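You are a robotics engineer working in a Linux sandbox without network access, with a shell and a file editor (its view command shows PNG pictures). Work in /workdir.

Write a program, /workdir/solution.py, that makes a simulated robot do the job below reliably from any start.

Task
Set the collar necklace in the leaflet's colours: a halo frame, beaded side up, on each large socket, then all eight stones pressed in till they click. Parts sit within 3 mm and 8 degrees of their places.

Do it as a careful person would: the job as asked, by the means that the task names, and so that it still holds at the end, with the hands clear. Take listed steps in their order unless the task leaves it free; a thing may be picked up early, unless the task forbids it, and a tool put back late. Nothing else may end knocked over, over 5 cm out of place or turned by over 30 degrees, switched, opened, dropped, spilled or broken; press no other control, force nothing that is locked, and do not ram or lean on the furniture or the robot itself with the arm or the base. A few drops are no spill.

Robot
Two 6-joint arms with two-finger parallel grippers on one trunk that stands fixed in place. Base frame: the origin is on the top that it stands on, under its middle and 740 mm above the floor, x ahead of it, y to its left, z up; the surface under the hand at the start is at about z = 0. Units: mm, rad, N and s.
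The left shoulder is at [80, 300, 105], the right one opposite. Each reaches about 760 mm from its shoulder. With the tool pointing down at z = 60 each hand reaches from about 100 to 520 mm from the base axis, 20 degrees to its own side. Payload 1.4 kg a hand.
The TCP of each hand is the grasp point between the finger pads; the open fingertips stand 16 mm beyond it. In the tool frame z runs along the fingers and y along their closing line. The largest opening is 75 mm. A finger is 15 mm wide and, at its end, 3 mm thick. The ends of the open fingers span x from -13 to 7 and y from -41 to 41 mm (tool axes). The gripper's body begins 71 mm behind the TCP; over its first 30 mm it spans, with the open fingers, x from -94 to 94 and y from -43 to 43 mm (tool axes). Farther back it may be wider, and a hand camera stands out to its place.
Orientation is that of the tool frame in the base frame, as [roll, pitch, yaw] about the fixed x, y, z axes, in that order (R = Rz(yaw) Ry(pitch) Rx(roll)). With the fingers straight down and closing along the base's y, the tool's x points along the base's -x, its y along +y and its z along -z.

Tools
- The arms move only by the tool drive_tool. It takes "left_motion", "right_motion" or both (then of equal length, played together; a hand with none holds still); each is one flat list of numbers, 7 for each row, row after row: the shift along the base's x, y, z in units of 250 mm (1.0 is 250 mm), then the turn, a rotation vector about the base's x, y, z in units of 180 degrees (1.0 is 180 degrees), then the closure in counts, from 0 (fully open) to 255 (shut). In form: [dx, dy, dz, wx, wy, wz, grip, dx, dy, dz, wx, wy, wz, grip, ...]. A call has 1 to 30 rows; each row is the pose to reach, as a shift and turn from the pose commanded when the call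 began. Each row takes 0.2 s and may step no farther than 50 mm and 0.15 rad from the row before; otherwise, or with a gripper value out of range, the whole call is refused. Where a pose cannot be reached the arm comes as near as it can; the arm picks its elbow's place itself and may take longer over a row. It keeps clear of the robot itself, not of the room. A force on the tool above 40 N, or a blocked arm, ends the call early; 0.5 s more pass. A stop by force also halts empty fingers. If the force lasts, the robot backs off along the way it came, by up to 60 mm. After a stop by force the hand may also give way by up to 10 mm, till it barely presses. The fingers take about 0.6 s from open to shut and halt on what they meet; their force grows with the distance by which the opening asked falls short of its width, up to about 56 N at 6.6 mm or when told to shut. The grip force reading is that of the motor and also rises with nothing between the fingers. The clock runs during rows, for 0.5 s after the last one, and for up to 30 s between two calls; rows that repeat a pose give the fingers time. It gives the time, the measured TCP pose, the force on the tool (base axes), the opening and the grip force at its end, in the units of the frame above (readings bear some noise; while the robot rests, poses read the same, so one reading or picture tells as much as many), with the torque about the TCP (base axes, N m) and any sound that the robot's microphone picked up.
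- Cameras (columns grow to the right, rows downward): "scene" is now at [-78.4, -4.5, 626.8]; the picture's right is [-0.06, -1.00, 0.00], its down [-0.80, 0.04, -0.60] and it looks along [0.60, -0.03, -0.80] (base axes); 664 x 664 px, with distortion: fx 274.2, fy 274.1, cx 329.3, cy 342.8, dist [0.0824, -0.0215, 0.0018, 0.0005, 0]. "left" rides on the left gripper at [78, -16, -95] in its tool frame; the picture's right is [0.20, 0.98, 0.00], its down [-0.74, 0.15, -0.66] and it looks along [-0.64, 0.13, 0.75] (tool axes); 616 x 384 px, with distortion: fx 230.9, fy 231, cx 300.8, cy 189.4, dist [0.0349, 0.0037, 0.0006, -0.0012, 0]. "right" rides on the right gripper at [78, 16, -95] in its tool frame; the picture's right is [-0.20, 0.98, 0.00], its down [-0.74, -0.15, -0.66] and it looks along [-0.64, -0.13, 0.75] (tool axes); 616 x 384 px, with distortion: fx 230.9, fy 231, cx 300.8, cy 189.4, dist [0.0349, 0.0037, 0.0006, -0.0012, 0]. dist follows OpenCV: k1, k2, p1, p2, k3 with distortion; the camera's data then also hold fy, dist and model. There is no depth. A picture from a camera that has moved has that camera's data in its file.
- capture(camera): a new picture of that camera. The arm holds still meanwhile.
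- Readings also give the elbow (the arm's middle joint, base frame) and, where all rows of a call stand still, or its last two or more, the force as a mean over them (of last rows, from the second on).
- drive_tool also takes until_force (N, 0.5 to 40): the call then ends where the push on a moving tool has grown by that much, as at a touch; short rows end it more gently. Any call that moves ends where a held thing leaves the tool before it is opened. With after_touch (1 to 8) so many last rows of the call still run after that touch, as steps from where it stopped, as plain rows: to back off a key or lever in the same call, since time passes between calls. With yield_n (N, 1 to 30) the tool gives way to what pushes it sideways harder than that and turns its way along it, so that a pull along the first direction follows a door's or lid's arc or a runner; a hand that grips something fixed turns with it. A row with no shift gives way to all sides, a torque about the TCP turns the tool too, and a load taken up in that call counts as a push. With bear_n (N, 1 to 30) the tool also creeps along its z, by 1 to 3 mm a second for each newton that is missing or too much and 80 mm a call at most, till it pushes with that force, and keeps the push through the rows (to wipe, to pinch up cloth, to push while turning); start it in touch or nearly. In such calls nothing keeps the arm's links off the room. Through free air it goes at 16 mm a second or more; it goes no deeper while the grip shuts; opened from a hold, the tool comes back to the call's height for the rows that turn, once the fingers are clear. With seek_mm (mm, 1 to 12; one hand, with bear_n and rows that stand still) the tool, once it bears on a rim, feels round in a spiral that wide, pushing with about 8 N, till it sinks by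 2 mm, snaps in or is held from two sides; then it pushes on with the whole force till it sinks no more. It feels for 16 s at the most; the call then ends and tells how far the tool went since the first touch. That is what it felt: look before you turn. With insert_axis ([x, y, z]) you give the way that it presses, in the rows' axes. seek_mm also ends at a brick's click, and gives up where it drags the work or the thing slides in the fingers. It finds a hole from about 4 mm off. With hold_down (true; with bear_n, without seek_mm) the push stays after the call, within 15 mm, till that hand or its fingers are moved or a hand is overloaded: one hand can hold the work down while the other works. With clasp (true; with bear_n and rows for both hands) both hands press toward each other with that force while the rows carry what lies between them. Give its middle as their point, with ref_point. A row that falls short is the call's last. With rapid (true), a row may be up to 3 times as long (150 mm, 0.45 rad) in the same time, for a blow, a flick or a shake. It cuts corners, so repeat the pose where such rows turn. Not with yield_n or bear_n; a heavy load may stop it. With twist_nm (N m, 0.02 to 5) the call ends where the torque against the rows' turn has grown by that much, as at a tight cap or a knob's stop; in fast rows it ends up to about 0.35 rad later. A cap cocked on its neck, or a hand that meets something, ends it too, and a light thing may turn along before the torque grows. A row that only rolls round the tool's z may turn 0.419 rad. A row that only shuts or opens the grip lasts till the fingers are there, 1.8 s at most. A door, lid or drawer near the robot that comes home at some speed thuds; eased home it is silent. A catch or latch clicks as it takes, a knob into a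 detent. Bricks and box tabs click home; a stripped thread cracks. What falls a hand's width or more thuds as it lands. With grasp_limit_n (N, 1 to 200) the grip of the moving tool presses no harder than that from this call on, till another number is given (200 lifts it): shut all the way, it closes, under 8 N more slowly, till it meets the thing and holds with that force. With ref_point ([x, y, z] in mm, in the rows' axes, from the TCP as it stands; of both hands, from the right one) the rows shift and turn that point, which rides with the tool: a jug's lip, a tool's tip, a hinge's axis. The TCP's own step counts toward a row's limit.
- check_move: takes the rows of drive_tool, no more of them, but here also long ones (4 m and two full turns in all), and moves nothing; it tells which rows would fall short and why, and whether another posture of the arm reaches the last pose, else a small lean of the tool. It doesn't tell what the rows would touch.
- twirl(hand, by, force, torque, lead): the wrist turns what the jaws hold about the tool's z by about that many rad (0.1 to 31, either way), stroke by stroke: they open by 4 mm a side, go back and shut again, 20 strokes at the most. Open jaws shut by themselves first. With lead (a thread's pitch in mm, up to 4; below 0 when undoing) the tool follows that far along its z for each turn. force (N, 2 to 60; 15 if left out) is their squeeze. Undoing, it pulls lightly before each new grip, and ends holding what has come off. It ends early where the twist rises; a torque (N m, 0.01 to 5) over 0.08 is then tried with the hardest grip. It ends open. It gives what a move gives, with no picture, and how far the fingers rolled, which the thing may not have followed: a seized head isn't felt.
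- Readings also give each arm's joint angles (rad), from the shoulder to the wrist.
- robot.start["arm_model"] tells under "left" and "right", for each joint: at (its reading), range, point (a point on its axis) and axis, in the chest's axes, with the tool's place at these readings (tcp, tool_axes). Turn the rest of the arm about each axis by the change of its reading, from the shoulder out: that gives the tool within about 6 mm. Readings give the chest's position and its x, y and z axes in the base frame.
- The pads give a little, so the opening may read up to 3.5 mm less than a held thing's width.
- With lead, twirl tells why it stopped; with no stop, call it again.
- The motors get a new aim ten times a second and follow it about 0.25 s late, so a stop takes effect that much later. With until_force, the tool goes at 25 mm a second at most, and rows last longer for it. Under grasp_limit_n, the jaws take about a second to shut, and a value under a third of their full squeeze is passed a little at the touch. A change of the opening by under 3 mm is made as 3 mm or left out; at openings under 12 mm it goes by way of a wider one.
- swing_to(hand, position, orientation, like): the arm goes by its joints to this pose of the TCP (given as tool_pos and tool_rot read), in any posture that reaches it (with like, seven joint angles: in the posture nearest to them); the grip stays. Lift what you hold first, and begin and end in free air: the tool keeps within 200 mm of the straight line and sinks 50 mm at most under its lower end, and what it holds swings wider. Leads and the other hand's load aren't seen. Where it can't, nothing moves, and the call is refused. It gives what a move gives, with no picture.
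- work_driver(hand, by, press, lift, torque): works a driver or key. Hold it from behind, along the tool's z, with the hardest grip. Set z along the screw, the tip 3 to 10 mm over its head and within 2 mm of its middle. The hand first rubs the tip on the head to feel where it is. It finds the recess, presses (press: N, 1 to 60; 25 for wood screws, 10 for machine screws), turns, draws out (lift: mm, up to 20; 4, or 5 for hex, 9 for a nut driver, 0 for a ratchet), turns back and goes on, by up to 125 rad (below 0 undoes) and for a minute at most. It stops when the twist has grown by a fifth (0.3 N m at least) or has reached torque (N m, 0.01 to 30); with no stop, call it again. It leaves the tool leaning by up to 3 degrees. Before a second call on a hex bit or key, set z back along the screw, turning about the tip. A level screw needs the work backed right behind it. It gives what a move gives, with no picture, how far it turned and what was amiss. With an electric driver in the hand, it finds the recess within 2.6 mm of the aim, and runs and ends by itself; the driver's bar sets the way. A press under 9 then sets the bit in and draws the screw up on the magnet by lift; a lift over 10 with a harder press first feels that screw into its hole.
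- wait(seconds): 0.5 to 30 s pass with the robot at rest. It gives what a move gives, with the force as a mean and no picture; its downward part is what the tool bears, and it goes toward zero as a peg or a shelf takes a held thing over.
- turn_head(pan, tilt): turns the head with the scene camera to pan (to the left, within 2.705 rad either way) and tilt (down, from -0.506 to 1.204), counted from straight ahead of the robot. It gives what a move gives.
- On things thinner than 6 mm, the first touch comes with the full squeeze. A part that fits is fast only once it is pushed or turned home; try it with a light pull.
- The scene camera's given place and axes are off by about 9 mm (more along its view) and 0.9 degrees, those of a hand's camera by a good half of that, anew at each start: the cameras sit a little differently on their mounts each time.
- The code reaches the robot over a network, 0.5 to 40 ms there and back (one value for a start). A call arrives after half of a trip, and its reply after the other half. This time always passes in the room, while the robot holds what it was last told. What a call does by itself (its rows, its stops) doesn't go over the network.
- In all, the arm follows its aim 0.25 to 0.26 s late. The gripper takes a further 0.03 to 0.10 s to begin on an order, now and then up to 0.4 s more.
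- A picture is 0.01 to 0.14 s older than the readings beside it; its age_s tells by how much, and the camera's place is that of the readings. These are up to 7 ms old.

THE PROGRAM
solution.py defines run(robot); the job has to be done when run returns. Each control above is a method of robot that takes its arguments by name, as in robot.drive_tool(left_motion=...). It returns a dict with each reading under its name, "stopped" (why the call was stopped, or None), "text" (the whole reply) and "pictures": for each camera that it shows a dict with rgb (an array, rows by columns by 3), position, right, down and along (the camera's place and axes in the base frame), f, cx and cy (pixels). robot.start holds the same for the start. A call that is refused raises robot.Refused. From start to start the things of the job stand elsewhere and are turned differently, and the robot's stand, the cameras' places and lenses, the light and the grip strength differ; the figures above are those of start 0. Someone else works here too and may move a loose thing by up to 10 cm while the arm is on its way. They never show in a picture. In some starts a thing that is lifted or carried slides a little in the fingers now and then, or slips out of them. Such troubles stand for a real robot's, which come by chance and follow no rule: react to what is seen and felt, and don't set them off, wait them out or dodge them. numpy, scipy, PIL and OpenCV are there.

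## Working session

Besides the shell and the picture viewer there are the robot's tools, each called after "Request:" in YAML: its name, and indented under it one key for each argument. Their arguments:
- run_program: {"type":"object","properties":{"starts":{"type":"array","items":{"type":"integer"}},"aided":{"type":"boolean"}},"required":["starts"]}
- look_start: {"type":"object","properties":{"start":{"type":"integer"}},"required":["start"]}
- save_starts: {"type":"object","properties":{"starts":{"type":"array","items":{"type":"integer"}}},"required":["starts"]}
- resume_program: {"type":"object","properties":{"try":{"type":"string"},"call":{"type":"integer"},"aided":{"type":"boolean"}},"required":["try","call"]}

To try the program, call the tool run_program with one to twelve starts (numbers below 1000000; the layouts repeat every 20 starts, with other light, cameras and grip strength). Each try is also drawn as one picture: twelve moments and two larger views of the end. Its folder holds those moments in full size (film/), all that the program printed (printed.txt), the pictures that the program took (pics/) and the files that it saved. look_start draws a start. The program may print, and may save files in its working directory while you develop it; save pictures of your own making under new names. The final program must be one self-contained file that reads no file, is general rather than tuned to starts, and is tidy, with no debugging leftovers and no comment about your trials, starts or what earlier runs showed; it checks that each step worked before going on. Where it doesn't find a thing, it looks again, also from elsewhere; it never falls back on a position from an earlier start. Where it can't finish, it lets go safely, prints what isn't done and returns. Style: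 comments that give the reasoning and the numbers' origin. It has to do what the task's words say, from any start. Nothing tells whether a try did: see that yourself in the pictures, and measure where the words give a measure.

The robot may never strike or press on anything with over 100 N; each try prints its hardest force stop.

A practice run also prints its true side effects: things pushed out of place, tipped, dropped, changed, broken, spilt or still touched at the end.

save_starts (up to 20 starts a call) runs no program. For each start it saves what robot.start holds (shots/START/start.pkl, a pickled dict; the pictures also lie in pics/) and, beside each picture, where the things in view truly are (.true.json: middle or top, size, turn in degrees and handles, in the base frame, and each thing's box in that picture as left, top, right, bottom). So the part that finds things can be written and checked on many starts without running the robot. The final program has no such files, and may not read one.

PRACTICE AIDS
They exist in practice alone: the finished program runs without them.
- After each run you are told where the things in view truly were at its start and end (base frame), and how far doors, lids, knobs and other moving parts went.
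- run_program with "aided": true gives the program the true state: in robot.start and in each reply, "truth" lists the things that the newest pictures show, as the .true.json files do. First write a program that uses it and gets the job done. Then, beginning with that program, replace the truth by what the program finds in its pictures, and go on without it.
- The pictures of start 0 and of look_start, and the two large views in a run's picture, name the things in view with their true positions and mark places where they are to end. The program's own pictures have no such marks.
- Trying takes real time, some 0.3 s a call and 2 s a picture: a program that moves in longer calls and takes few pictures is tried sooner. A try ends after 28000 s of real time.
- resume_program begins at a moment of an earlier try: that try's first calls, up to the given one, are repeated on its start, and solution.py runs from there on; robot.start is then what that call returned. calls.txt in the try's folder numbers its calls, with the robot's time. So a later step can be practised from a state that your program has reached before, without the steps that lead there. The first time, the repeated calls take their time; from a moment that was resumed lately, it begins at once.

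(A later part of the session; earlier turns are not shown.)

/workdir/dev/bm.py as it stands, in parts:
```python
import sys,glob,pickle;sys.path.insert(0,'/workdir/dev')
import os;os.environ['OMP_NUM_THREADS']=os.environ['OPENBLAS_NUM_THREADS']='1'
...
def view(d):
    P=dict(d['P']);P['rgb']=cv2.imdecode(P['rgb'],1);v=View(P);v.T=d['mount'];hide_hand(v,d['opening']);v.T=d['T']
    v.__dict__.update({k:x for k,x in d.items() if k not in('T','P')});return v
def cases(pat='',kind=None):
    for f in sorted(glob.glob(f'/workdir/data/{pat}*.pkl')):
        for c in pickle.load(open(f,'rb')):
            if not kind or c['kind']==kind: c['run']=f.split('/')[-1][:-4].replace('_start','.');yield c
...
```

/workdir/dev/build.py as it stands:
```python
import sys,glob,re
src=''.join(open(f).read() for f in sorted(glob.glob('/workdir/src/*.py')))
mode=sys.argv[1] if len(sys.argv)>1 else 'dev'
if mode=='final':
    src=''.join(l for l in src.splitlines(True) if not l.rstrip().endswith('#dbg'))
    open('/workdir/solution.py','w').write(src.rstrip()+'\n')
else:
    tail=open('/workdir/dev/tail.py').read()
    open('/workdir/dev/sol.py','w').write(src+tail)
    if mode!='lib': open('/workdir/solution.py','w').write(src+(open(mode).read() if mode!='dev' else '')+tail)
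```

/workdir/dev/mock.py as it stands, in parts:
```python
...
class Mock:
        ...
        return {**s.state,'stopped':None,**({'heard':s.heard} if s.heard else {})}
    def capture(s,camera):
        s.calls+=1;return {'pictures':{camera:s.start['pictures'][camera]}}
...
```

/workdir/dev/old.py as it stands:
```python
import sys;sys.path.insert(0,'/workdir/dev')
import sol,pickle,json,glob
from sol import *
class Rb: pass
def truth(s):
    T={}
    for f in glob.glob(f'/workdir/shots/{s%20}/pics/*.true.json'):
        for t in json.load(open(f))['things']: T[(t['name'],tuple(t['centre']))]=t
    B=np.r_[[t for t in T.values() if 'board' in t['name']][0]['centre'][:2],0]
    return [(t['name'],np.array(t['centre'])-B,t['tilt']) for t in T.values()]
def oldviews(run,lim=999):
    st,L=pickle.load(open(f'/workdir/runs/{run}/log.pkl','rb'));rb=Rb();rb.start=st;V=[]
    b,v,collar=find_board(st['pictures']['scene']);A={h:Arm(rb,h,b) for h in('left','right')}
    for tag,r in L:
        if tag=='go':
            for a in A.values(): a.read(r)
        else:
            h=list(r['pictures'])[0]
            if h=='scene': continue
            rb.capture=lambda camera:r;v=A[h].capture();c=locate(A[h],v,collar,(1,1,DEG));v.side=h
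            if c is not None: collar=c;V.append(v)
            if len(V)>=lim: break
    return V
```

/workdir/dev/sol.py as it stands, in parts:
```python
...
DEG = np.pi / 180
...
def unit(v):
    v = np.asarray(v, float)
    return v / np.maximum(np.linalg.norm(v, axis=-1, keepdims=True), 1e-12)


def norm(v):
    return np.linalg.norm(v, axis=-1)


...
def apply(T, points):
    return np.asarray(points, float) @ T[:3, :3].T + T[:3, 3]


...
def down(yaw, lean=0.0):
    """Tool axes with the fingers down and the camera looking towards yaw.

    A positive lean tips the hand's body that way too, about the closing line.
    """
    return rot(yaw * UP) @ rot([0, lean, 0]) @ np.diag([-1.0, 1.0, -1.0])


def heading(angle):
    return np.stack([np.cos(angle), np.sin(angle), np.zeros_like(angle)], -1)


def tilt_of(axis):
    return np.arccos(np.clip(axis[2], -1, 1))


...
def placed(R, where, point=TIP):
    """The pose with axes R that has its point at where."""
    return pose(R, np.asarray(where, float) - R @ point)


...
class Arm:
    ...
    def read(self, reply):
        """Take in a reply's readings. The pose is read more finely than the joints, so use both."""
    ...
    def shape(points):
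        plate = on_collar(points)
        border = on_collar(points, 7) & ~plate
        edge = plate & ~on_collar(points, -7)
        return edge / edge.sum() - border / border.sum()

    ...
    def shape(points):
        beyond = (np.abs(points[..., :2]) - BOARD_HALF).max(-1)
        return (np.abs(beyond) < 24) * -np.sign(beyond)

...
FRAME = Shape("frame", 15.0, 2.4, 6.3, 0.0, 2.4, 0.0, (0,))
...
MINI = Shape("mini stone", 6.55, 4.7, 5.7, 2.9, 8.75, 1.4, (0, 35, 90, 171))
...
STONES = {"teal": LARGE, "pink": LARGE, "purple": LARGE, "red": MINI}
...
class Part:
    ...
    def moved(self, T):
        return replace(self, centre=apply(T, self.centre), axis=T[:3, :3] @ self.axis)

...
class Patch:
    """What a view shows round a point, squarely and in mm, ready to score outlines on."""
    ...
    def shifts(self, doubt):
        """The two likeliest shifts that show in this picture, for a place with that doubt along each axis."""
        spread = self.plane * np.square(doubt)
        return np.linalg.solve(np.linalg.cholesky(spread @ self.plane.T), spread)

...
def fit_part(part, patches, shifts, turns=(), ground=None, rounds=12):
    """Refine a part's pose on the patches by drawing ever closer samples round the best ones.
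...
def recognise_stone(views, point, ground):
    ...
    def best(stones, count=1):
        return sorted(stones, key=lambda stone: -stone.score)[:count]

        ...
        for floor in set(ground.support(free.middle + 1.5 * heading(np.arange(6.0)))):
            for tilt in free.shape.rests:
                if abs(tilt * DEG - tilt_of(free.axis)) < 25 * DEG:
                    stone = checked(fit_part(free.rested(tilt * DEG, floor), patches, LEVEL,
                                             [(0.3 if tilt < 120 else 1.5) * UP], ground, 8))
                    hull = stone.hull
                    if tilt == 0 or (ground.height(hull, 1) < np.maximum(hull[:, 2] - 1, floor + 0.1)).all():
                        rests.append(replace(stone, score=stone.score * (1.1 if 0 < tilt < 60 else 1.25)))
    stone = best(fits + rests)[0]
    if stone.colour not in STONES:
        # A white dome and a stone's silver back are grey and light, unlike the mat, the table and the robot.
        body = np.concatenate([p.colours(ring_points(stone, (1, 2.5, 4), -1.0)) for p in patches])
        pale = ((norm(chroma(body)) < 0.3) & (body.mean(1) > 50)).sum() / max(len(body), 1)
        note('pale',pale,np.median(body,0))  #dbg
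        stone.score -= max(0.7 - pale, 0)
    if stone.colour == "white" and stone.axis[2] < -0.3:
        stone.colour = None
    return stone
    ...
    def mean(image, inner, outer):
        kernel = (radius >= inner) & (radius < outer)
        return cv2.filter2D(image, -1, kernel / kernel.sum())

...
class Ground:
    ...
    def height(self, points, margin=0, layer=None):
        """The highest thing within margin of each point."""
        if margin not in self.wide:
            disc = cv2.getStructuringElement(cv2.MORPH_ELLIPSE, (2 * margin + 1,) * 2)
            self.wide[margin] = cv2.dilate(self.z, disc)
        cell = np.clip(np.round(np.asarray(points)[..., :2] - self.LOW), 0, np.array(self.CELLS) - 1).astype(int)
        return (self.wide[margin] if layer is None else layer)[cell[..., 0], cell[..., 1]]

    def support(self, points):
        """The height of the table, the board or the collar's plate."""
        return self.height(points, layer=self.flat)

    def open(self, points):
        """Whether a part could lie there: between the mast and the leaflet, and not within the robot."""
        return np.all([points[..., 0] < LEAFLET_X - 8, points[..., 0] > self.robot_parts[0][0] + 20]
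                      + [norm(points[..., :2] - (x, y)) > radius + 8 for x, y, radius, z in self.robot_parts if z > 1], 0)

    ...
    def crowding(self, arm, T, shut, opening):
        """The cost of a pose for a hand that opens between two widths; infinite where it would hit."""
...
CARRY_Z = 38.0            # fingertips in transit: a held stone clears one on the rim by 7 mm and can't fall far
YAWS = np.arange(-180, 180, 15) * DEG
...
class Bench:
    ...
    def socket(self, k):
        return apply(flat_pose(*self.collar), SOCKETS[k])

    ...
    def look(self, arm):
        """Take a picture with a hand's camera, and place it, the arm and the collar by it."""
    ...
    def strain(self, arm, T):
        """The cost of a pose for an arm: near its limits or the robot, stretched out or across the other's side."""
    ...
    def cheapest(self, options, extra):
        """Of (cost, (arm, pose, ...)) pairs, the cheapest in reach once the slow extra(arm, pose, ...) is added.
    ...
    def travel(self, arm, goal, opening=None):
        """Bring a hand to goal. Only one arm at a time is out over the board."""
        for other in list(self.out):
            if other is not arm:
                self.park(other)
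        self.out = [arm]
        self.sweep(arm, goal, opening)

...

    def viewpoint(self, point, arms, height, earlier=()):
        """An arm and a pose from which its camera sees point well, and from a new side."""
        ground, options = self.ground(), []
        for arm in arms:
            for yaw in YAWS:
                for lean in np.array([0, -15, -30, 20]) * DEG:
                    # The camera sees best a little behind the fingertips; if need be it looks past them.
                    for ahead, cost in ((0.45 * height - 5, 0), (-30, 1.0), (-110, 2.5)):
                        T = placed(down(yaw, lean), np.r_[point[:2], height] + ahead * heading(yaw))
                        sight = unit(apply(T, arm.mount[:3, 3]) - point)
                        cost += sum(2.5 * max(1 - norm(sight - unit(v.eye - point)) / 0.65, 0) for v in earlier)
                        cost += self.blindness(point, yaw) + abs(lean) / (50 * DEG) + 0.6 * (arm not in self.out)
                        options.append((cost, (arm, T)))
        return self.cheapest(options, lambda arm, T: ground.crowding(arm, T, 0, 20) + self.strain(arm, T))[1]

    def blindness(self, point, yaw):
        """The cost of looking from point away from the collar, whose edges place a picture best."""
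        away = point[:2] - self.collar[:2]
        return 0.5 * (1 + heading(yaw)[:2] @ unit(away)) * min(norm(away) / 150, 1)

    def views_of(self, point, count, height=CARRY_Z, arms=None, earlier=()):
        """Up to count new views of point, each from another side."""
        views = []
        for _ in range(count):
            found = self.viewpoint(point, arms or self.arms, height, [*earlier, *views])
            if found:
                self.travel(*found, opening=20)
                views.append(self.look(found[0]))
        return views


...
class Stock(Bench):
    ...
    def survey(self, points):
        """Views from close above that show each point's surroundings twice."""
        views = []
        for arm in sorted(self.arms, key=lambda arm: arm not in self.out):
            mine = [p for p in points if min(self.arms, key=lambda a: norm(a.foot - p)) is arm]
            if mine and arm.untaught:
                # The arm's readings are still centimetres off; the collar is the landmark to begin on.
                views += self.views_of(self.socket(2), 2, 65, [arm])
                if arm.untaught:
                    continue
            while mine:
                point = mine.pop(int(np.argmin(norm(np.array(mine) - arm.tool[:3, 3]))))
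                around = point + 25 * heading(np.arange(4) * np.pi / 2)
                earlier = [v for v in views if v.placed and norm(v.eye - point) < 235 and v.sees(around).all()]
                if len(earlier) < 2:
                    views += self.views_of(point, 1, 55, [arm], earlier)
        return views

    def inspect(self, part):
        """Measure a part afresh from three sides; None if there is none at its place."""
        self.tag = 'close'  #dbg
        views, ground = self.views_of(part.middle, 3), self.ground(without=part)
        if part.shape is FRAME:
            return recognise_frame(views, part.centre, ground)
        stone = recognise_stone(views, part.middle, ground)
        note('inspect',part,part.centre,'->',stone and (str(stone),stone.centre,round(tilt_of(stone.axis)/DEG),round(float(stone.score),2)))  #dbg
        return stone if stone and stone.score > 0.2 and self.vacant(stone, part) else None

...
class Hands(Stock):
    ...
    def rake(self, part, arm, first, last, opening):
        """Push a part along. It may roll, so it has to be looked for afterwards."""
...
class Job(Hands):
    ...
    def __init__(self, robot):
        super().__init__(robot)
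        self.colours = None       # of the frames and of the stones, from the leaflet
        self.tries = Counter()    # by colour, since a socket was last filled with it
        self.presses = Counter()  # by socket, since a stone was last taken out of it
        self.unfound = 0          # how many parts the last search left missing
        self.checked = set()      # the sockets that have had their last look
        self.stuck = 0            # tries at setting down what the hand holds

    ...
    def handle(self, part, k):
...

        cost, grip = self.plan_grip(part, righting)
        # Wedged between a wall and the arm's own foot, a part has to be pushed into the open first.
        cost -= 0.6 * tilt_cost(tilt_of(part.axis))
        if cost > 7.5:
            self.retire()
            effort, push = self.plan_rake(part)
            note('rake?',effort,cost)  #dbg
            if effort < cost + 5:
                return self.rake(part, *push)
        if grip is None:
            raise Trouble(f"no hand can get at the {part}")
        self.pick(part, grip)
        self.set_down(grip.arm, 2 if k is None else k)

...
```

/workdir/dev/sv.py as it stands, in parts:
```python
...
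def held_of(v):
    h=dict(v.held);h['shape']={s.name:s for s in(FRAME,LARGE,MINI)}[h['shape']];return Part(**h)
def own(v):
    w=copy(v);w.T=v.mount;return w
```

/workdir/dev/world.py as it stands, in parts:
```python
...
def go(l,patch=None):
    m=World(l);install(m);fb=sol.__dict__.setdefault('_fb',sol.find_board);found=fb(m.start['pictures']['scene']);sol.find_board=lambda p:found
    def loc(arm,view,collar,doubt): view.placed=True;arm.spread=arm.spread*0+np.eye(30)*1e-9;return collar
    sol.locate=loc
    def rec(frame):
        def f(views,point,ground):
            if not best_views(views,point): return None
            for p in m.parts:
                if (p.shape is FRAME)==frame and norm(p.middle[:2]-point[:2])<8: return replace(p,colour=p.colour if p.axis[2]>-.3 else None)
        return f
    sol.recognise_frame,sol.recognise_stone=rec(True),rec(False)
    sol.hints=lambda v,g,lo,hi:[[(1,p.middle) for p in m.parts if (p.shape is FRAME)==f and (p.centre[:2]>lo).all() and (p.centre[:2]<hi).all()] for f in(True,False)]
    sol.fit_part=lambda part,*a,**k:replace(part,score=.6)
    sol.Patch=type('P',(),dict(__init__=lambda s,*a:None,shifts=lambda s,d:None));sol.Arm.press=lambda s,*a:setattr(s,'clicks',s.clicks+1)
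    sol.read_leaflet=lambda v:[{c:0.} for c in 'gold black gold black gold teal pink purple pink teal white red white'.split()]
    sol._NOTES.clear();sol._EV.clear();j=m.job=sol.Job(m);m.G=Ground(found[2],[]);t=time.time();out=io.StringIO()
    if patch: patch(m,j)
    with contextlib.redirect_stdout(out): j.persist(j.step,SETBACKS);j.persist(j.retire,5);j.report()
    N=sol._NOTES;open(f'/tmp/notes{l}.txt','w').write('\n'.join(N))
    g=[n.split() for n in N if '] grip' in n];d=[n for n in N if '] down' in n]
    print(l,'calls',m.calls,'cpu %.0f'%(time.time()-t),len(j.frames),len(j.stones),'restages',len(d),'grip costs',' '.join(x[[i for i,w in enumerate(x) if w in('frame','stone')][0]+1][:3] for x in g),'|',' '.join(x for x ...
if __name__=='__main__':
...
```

View /tmp/a.png

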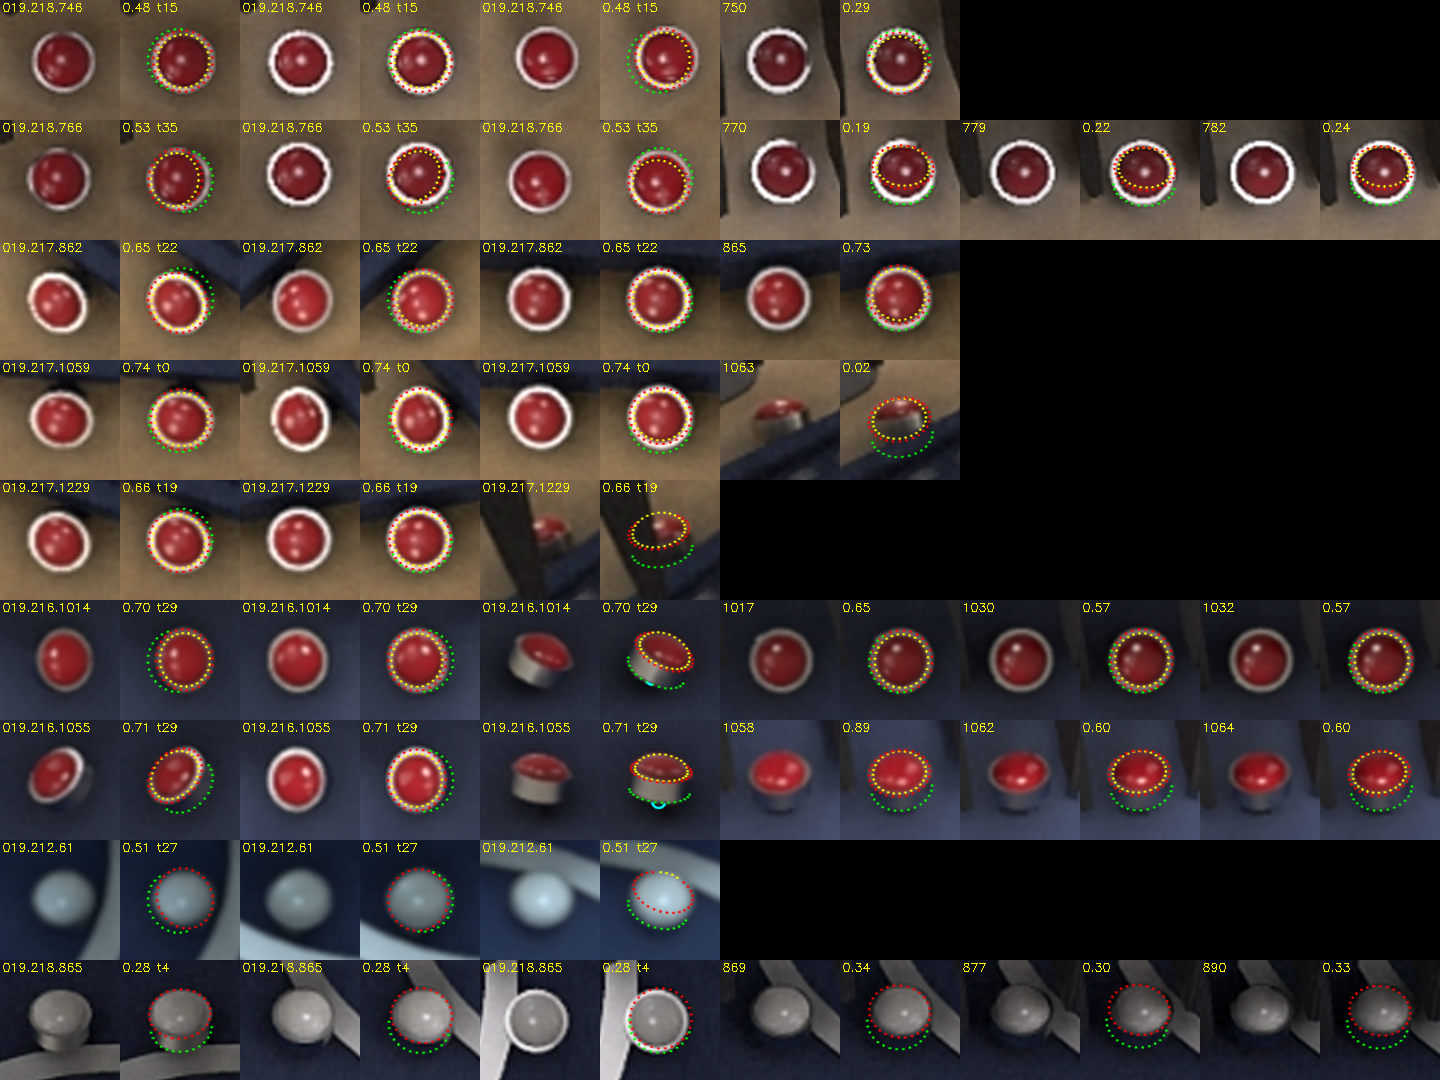

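```bash
cd /workdir && cat > dev/ed.py <<'E'
def sub(f,a,b,n=1):
    f={'B':'10_base','M':'20_model','A':'30_arm','L':'40_locate','P':'45_parts','F':'47_leaflet','G':'50_ground','N':'60_bench','S':'70_stock','H':'80_hands','J':'90_job'}[f];f=f'/workdir/src/{f}.py'
    s=open(f).read();assert s.count(a)>=1,(f,a);assert n==0 or s.count(a)==n,(f,a,s.count(a));open(f,'w').write(s.replace(a,b))
def between(f,a,b,new):
    g={'B':'10_base','M':'20_model','A':'30_arm','L':'40_locate','P':'45_parts','F':'47_leaflet','G':'50_ground','N':'60_bench','S':'70_stock','H':'80_hands','J':'90_job'}[f];g=f'/workdir/src/{g}.py'
    s=open(g).read();i=s.index(a);k=s.index(b,i) if b else len(s);open(g,'w').write(s[:i]+new+s[k:])
E
python3 - <<'E'
import sys;sys.path.insert(0,'/workdir/dev')
from ed import *
between('N','    def viewpoint','    def blindness','''    def viewpoint(self, point, arms, height, slant, earlier):
        """An arm, a pose and an opening with which its camera sees point well: at that slant, from a new side."""
        ground, options = self.ground(), []
        # The camera sees best a little behind the fingertips; if need be it looks between them.
        stances = (0, 0.45 * height - 5, 20), (1.0, -25, 75), (1.7, -65, 75), (2.5, -110, 75)
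        for arm, yaw, lean, (cost, ahead, opening) in product(arms, YAWS, (0, -15, -30, 20), stances):
            T = placed(down(yaw, lean * DEG), np.r_[point[:2], height] + ahead * heading(yaw))
            sight = unit(apply(T, arm.mount[:3, 3]) - point)
            cost += sum(2.5 * max(1 - norm(sight - unit(v.eye - point)) / 0.75, 0) for v in earlier)
            cost += abs(tilt_of(sight) - slant) / (30 * DEG) + self.blindness(point, yaw) + 0.6 * (arm not in self.out)
            options.append((cost, (arm, T, opening)))
        return self.cheapest(options, lambda arm, T, opening: ground.crowding(arm, T, 0, opening)
                             + self.strain(arm, T))[1]

''')
between('N','    def views_of',None,'''    def views_of(self, point, count, height, slant=25 * DEG, arms=None, earlier=()):
        """Up to count new views of point, each from another side, with the fingertips at that height."""
        views = []
        for _ in range(count):
            found = self.viewpoint(point, arms or self.arms, height, slant, [*earlier, *views])
            if found:
                self.travel(*found)
                views.append(self.look(found[0]))
        return views

''')
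sub('S',"self.views_of(self.socket(2), 2, 65, [arm])","self.views_of(self.socket(2), 2, 65, arms=[arm])")
sub('S',"self.views_of(point, 1, 55, [arm], earlier)","self.views_of(point, 1, 55, arms=[arm], earlier=earlier)")
sub('S',"self.views_of(part.middle, 3)","self.views_of(part.middle, 3, CARRY_Z, 40 * DEG)")
sub('S','''"""Measure a part afresh from three sides; None if there is none at its place."""''','''"""Measure a part afresh from three sides, slantwise to show its tilt; None if there is none at its place."""''')
sub('P','''    stone = best(fits + rests)[0]
''','''    for stone in fits:
        hull = stone.hull
        if (ground.height(hull, 2) <= np.maximum(hull[:, 2] - 2, ground.support(hull).min())).all():
            stone.score *= 0.8      # it has nothing to lean on
    stone = best(fits + rests)[0]
''')
E
python3 dev/build.py lib && python3 dev/bm.py 2>&1 | grep -v "019.217" | cut -c1-130
```

```text
BAD 016.10 60 white mini snap 54 -> mini stone white 35 0.21
BAD 016.10 77 white mini snap 54 -> mini stone white 51 0.22
SIGHT 016.16 101 123 red over True 0.06 0.4 -1.3
FALSE 016.18 215 mini stone white 0.16 [-22.66   1.06  14.1 ]
BAD 016.18 982 white mini snap 90 -> mini stone white 90 0.19
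BAD 016.18 1193 white mini snap 90 -> mini stone None 171 -0.0
BAD 019.212 61 white mini snap 0 -> mini stone white 35 0.46
BAD 019.216 276 white mini snap 90 -> mini stone None 171 0.37
BAD 019.218 766 red mini snap 0 -> mini stone red 35 0.53
pink         n  27 tilt rms 1.3 score min 0.48 med 0.78 | sight n  84 min 0.38 med 0.58 along 0.01±0.31 side 0.15±0.28
pink over    n   2 tilt rms 11.0 score min 0.61 med 0.63 | sight n   6 min 0.81 med 0.83 along 0.38±0.61 side -0.14±0.27
pink side    n   2 tilt rms 2.4 score min 0.35 med 0.35 | sight n   5 min 0.39 med 0.44 along -0.19±0.09 side -0.11±0.20
purple       n  13 tilt rms 1.0 score min 0.52 med 0.60 | sight n  44 min 0.25 med 0.49 along 0.19±0.18 side 0.06±0.40
purple over  n   5 tilt rms 1.3 score min 0.54 med 0.64 | sight n   8 min 0.22 med 0.26 along -0.21±0.94 side -0.21±0.31
purple side  n   2 tilt rms 0.0 score min 0.29 med 0.36 | sight n   3 min 0.35 med 0.37 along 0.07±0.21 side -0.30±0.08
red          n  31 tilt rms 8.6 score min 0.29 med 0.65 | sight n  63 min 0.02 med 0.56 along -0.00±0.53 side -0.07±0.48
red over     n  15 tilt rms 2.1 score min 0.53 med 0.59 | sight n  22 min 0.06 med 0.30 along 0.23±0.53 side -0.71±1.18
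red side     n   3 tilt rms 0.0 score min 0.36 med 0.42 | sight n   4 min 0.38 med 0.48 along -1.25±0.35 side 0.98±0.23
teal         n  37 tilt rms 1.4 score min 0.39 med 0.75 | sight n 115 min 0.26 med 0.49 along 0.05±0.27 side 0.03±0.30
white        n  63 tilt rms 3.5 score min 0.21 med 0.49 | sight n 121 min 0.20 med 0.44 along -0.14±0.44 side 0.04±0.44
white over   n  10 tilt rms 0.0 score min 0.51 med 0.56 | sight n  19 min 0.20 med 0.35 along -0.04±0.23 side 0.03±0.86
white side   n  10 tilt rms 7.3 score min -0.00 med 0.37 | sight n   8 min 0.27 med 0.37 along 0.09±0.95 side 0.41±0.36
```

```bash
cd /workdir && python3 - <<'E'
import sys;sys.path.insert(0,'/workdir/dev')
from ed import *
between('P','''    for stone in fits:
        hull = stone.hull''','''    if stone.colour not in STONES:
        # A white''','''
    def likelihood(stone):
        """The score, less a fifth for a slight tilt with nothing to lean on."""
        hull = stone.hull
        free = (ground.height(hull, 2) <= np.maximum(hull[:, 2] - 2, ground.support(hull).min())).all()
        return stone.score * (0.8 if free and stone in fits and stone.axis[2] > 0.5 else 1)

    stone = max(fits + rests, key=likelihood)
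''')
E
python3 dev/build.py lib && cat > dev/tiltg.py <<'E'
# in-hand tilt: the free fit against the truth
from bm import *
def one(c):
    out=[]
    for d in c['views']:
        v=view(d);h=held_of(v);tool=v.T@np.linalg.inv(v.mount);w=h.moved(tool)
        t=[x for x in v.truth if norm(x[1]-w.middle)<7 and ('halo' in x[0])==(h.shape is FRAME) and ('mini' in x[0])==(h.shape is MINI)]
        if not t: continue
        P=Patch(own(v),h.middle);f=fit_part(h,[P],P.shifts((1.5,.3,.5)),rounds=9);g=fit_part(f,[P],P.shifts((1,.5,.5)),[(0,.15,0)])
        out.append((c['run'],v.n,v.tag,h.shape.name[:5],h.colour,t[0][2],tilt_of(w.axis)/DEG,tilt_of(g.moved(tool).axis)/DEG,f.score,g.score,norm(f.centre-h.centre),tilt_of(-h.axis)/DEG))
    return out
if __name__=='__main__':
    with Pool(2) as p: R=sum(p.map(one,list(cases(sys.argv[1],'gauge'))),[])
    for col in 'gold black teal pink purple red white'.split():
        S=np.array([r[5:] for r in R if r[4]==col and r[5]<60],float)
        print(f'{col:7s} n {len(S):3d} prior rms {np.sqrt(np.mean((S[:,0]-S[:,1])**2)):.1f} free rms {np.sqrt(np.mean((S[:,0]-S[:,2])**2)):.1f} score pct',np.percentile(S[:,3],[0,5,50]).round(2),'shift pct',np.percentile(S[:,5],[50,90,100]).round(1))
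    for r in R:
        if abs(r[5]-r[6])>7 or r[10]>2: print(*[f'{x:.2f}' if isinstance(x,float) else x for x in r])
E
cd dev && python3 tiltg.py 019
```

```text
gold    n  63 prior rms 1.8 free rms 3.0 score pct [0.19 0.21 0.29] shift pct [0.6 1.6 3.1]
black   n  45 prior rms 2.5 free rms 2.8 score pct [0.21 0.25 0.35] shift pct [0.4 1.  2.1]
teal    n  56 prior rms 2.3 free rms 3.3 score pct [0.12 0.14 0.25] shift pct [0.3 1.  2.1]
pink    n  56 prior rms 3.4 free rms 2.7 score pct [0.17 0.22 0.33] shift pct [0.3 1.1 2.4]
purple  n  32 prior rms 1.8 free rms 4.3 score pct [0.04 0.13 0.29] shift pct [0.3 1.  1.7]
red     n  32 prior rms 6.2 free rms 7.8 score pct [0.1  0.14 0.28] shift pct [0.4 0.7 1.6]
white   n  64 prior rms 4.2 free rms 3.8 score pct [0.1  0.13 0.2 ] shift pct [0.4 1.4 4.1]
019.215 242 pick frame gold 3 0.26 0.81 0.41 0.43 3.04 0.59
019.215 354 seat frame gold 0 0.40 8.18 0.23 0.31 2.49 0.37
019.215 518 pick large pink 1 5.45 1.56 0.31 0.33 2.19 5.66
019.215 885 pick mini  white 34 29.98 28.77 0.16 0.17 4.06 29.86
019.215 888 down mini  white 5 0.10 4.74 0.25 0.28 3.90 29.86
019.216 257 pick mini  None 142 170.71 168.24 0.13 0.37 0.95 140.10
019.216 259 pick mini  None 141 170.40 166.40 0.22 0.41 0.20 140.10
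019.216 554 pick frame gold 1 0.10 0.70 0.33 0.33 2.46 0.13
019.216 910 pick mini  white 36 30.18 24.69 0.17 0.22 4.08 30.11
019.216 913 down mini  white 10 0.66 4.80 0.16 0.20 0.31 30.11
019.216 1035 pick mini  red 38 28.47 15.17 0.24 0.35 0.42 28.51
019.216 1037 pick mini  red 38 28.81 16.29 0.25 0.38 0.19 28.51
019.216 1040 down mini  red 16 0.10 17.11 0.30 0.40 0.15 28.51
019.216 1069 pick mini  red 36 28.79 34.17 0.32 0.35 0.41 8.98
019.216 1072 down mini  red 11 0.19 0.33 0.39 0.39 0.53 8.98
019.216 1205 seat mini  red 8 0.75 6.56 0.23 0.27 0.24 6.46
019.216 1214 seat mini  red 9 1.34 4.97 0.32 0.33 0.22 6.46
019.217 85 pick large pink 3 0.22 2.19 0.28 0.33 2.42 0.13
019.217 226 pick frame black 0 0.55 1.63 0.25 0.39 2.09 0.21
019.217 779 seat mini  white 9 0.22 11.44 0.13 0.28 0.96 7.68
019.217 795 seat mini  white 9 0.72 11.20 0.11 0.19 0.28 7.68
019.218 129 pick frame gold 1 0.46 5.00 0.30 0.35 3.14 0.06
019.218 343 pick large teal 26 22.10 21.10 0.13 0.22 2.10 21.90
019.218 850 down mini  red 14 1.63 9.01 0.14 0.28 0.28 11.91
019.218 893 pick mini  white 1 14.19 1.43 0.14 0.22 0.46 14.21
019.218 895 pick mini  white 1 14.08 1.39 0.13 0.16 0.17 14.21
019.218 899 down mini  white 15 0.48 15.35 0.13 0.22 0.31 14.21
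```

```bash
cd /workdir && python3 - <<'E'
s=open('dev/mock.py').read()
s=s.replace("    def capture(s,camera):","    def check_move(s,**k):\n        s.calls+=1;s.checks=getattr(s,'checks',0)+1;assert all(len(v)<=210 for v in k.values());return {'text':'ok'}\n    def capture(s,camera):")
open('dev/mock.py','w').write(s)
s=open('dev/world.py').read().replace("print(l,'calls',m.calls,","print(l,'calls',m.calls,'checks',getattr(m,'checks',0),");open('dev/world.py','w').write(s)
E
python3 dev/build.py dev; cd dev; export OMP_NUM_THREADS=1 OPENBLAS_NUM_THREADS=1; (python3 world.py 17 9 > /tmp/w1.txt 2>&1 &) ; python3 world.py 18 16; sleep 20; cat /tmp/w1.txt; grep -h rake /tmp/notes{17,9,18,16}.txt
```

```text
18 calls 1193 checks 389 cpu 240 5 6 restages 3 grip costs 1.3 0.1 0.4 0.6 0.6 0.5 0.0 14. 14. 14. 14. 1.1 0.5 1.6 0.0 0.3 2.3 0.9 14. 14. 14. 14. 14. 14. 14. 14. | Not done: the stone in socket 2, the stone in socket 4.
16 calls 703 checks 63 cpu 101 5 8 restages 5 grip costs 14. 11. 1.0 0.9 0.5 0.4 0.5 3.1 0.7 0.3 0.5 0.5 0.9 6.5 0.3 6.5 1.8 0.0 | 
17 calls 1516 checks 636 cpu 294 5 7 restages 4 grip costs 0.4 0.4 1.4 0.6 0.8 1.2 0.8 1.1 0.7 1.2 0.6 0.8 0.3 0.6 0.4 inf inf inf inf 0.6 inf inf inf inf inf inf inf inf | Not done: the stone in socket 7.
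[0] rake? 13.88 inf
[0] rake right [-158.08 -119.73    4.08] [-158.08  -69.73    4.08] [ 0.17 -0.43 -0.89] 0
[0] rake? 13.88 inf
[0] rake right [-158.08 -119.73    4.08] [-158.08  -69.73    4.08] [ 0.17 -0.43 -0.89] 0
[0] rake? 13.88 inf
[0] rake right [-158.08 -119.73    4.08] [-158.08  -69.73    4.08] [ 0.17 -0.43 -0.89] 0
[0] rake? 13.88 inf
[0] rake right [-158.08 -119.73    4.08] [-158.08  -69.73    4.08] [ 0.17 -0.43 -0.89] 0
[0] rake? 13.88 inf
[0] rake right [-158.08 -119.73    4.08] [-158.08  -69.73    4.08] [ 0.17 -0.43 -0.89] 0
[0] rake? 13.88 inf
[0] rake right [-158.08 -119.73    4.08] [-158.08  -69.73    4.08] [ 0.17 -0.43 -0.89] 0
[0] rake? 13.88 inf
[0] rake right [-158.08 -119.73    4.08] [-158.08  -69.73    4.08] [ 0.17 -0.43 -0.89] 0
[0] rake? 13.88 inf
[0] rake right [-158.08 -119.73    4.08] [-158.08  -69.73    4.08] [ 0.17 -0.43 -0.89] 0
[0] rake? 13.88 inf
[0] rake right [-158.08 -119.73    4.08] [-158.08  -69.73    4.08] [ 0.17 -0.43 -0.89] 0
[0] rake? 13.88 inf
[0] rake right [-158.08 -119.73    4.08] [-158.08  -69.73    4.08] [ 0.17 -0.43 -0.89] 0
[0] rake? 13.88 inf
[0] rake right [-158.08 -119.73    4.08] [-158.08  -69.73    4.08] [ 0.17 -0.43 -0.89] 0
[0] rake? 13.88 inf
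[0] rake right [-158.08 -119.73    4.08] [-158.08  -69.73    4.08] [ 0.17 -0.43 -0.89] 0
[0] rake? 7.40 11.02
[0] rake left [-161.87  192.7     2.15] [-170.56  143.46    2.15] [ 0.17 -0.03 -0.98] 66
[0] rake? 7.40 11.02
[0] rake left [-161.87  192.7     2.15] [-170.56  143.46    2.15] [ 0.17 -0.03 -0.98] 66
[0] rake? 7.40 11.02
[0] rake left [-161.87  192.7     2.15] [-170.56  143.46    2.15] [ 0.17 -0.03 -0.98] 66
[0] rake? 7.40 11.02
[0] rake left [-161.87  192.7     2.15] [-170.56  143.46    2.15] [ 0.17 -0.03 -0.98] 66
[0] rake? 7.40 11.02
[0] rake left [-161.87  192.7     2.15] [-170.56  143.46    2.15] [ 0.17 -0.03 -0.98] 66
[0] rake? 7.40 11.02
[0] rake left [-161.87  192.7     2.15] [-170.56  143.46    2.15] [ 0.17 -0.03 -0.98] 66
[0] rake? 7.40 11.02
[0] rake left [-161.87  192.7     2.15] [-170.56  143.46    2.15] [ 0.17 -0.03 -0.98] 66
[0] rake? 7.40 11.02
[0] rake left [-161.87  192.7     2.15] [-170.56  143.46    2.15] [ 0.17 -0.03 -0.98] 66
[0] rake? 7.40 11.02
[0] rake left [-161.87  192.7     2.15] [-170.56  143.46    2.15] [ 0.17 -0.03 -0.98] 66
[0] rake? 7.40 11.02
[0] rake left [-161.87  192.7     2.15] [-170.56  143.46    2.15] [ 0.17 -0.03 -0.98] 66
[0] rake? 7.40 11.02
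[0] rake left [-161.87  192.7     2.15] [-170.56  143.46    2.15] [ 0.17 -0.03 -0.98] 66
[0] rake? 7.40 11.02
[0] rake left [-161.87  192.7     2.15] [-170.56  143.46    2.15] [ 0.17 -0.03 -0.98] 66
```

```bash
cd /workdir && python3 - <<'E'
import sys;sys.path.insert(0,'/workdir/dev')
from ed import *
sub('J','''            if effort < cost + 5:
                return self.rake(part, *push)
''','''            if effort < cost + 5 - 5 * sum(norm(place - part.centre) < 15 for place in self.raked):
                self.raked.append(part.centre)
                return self.rake(part, *push)
''')
sub('J','''        self.unfound = 0 ''','''        self.raked = []           # the places that parts were to be pushed away from
        self.unfound = 0 ''')
E
python3 dev/build.py dev
```

```text
(no output)
```

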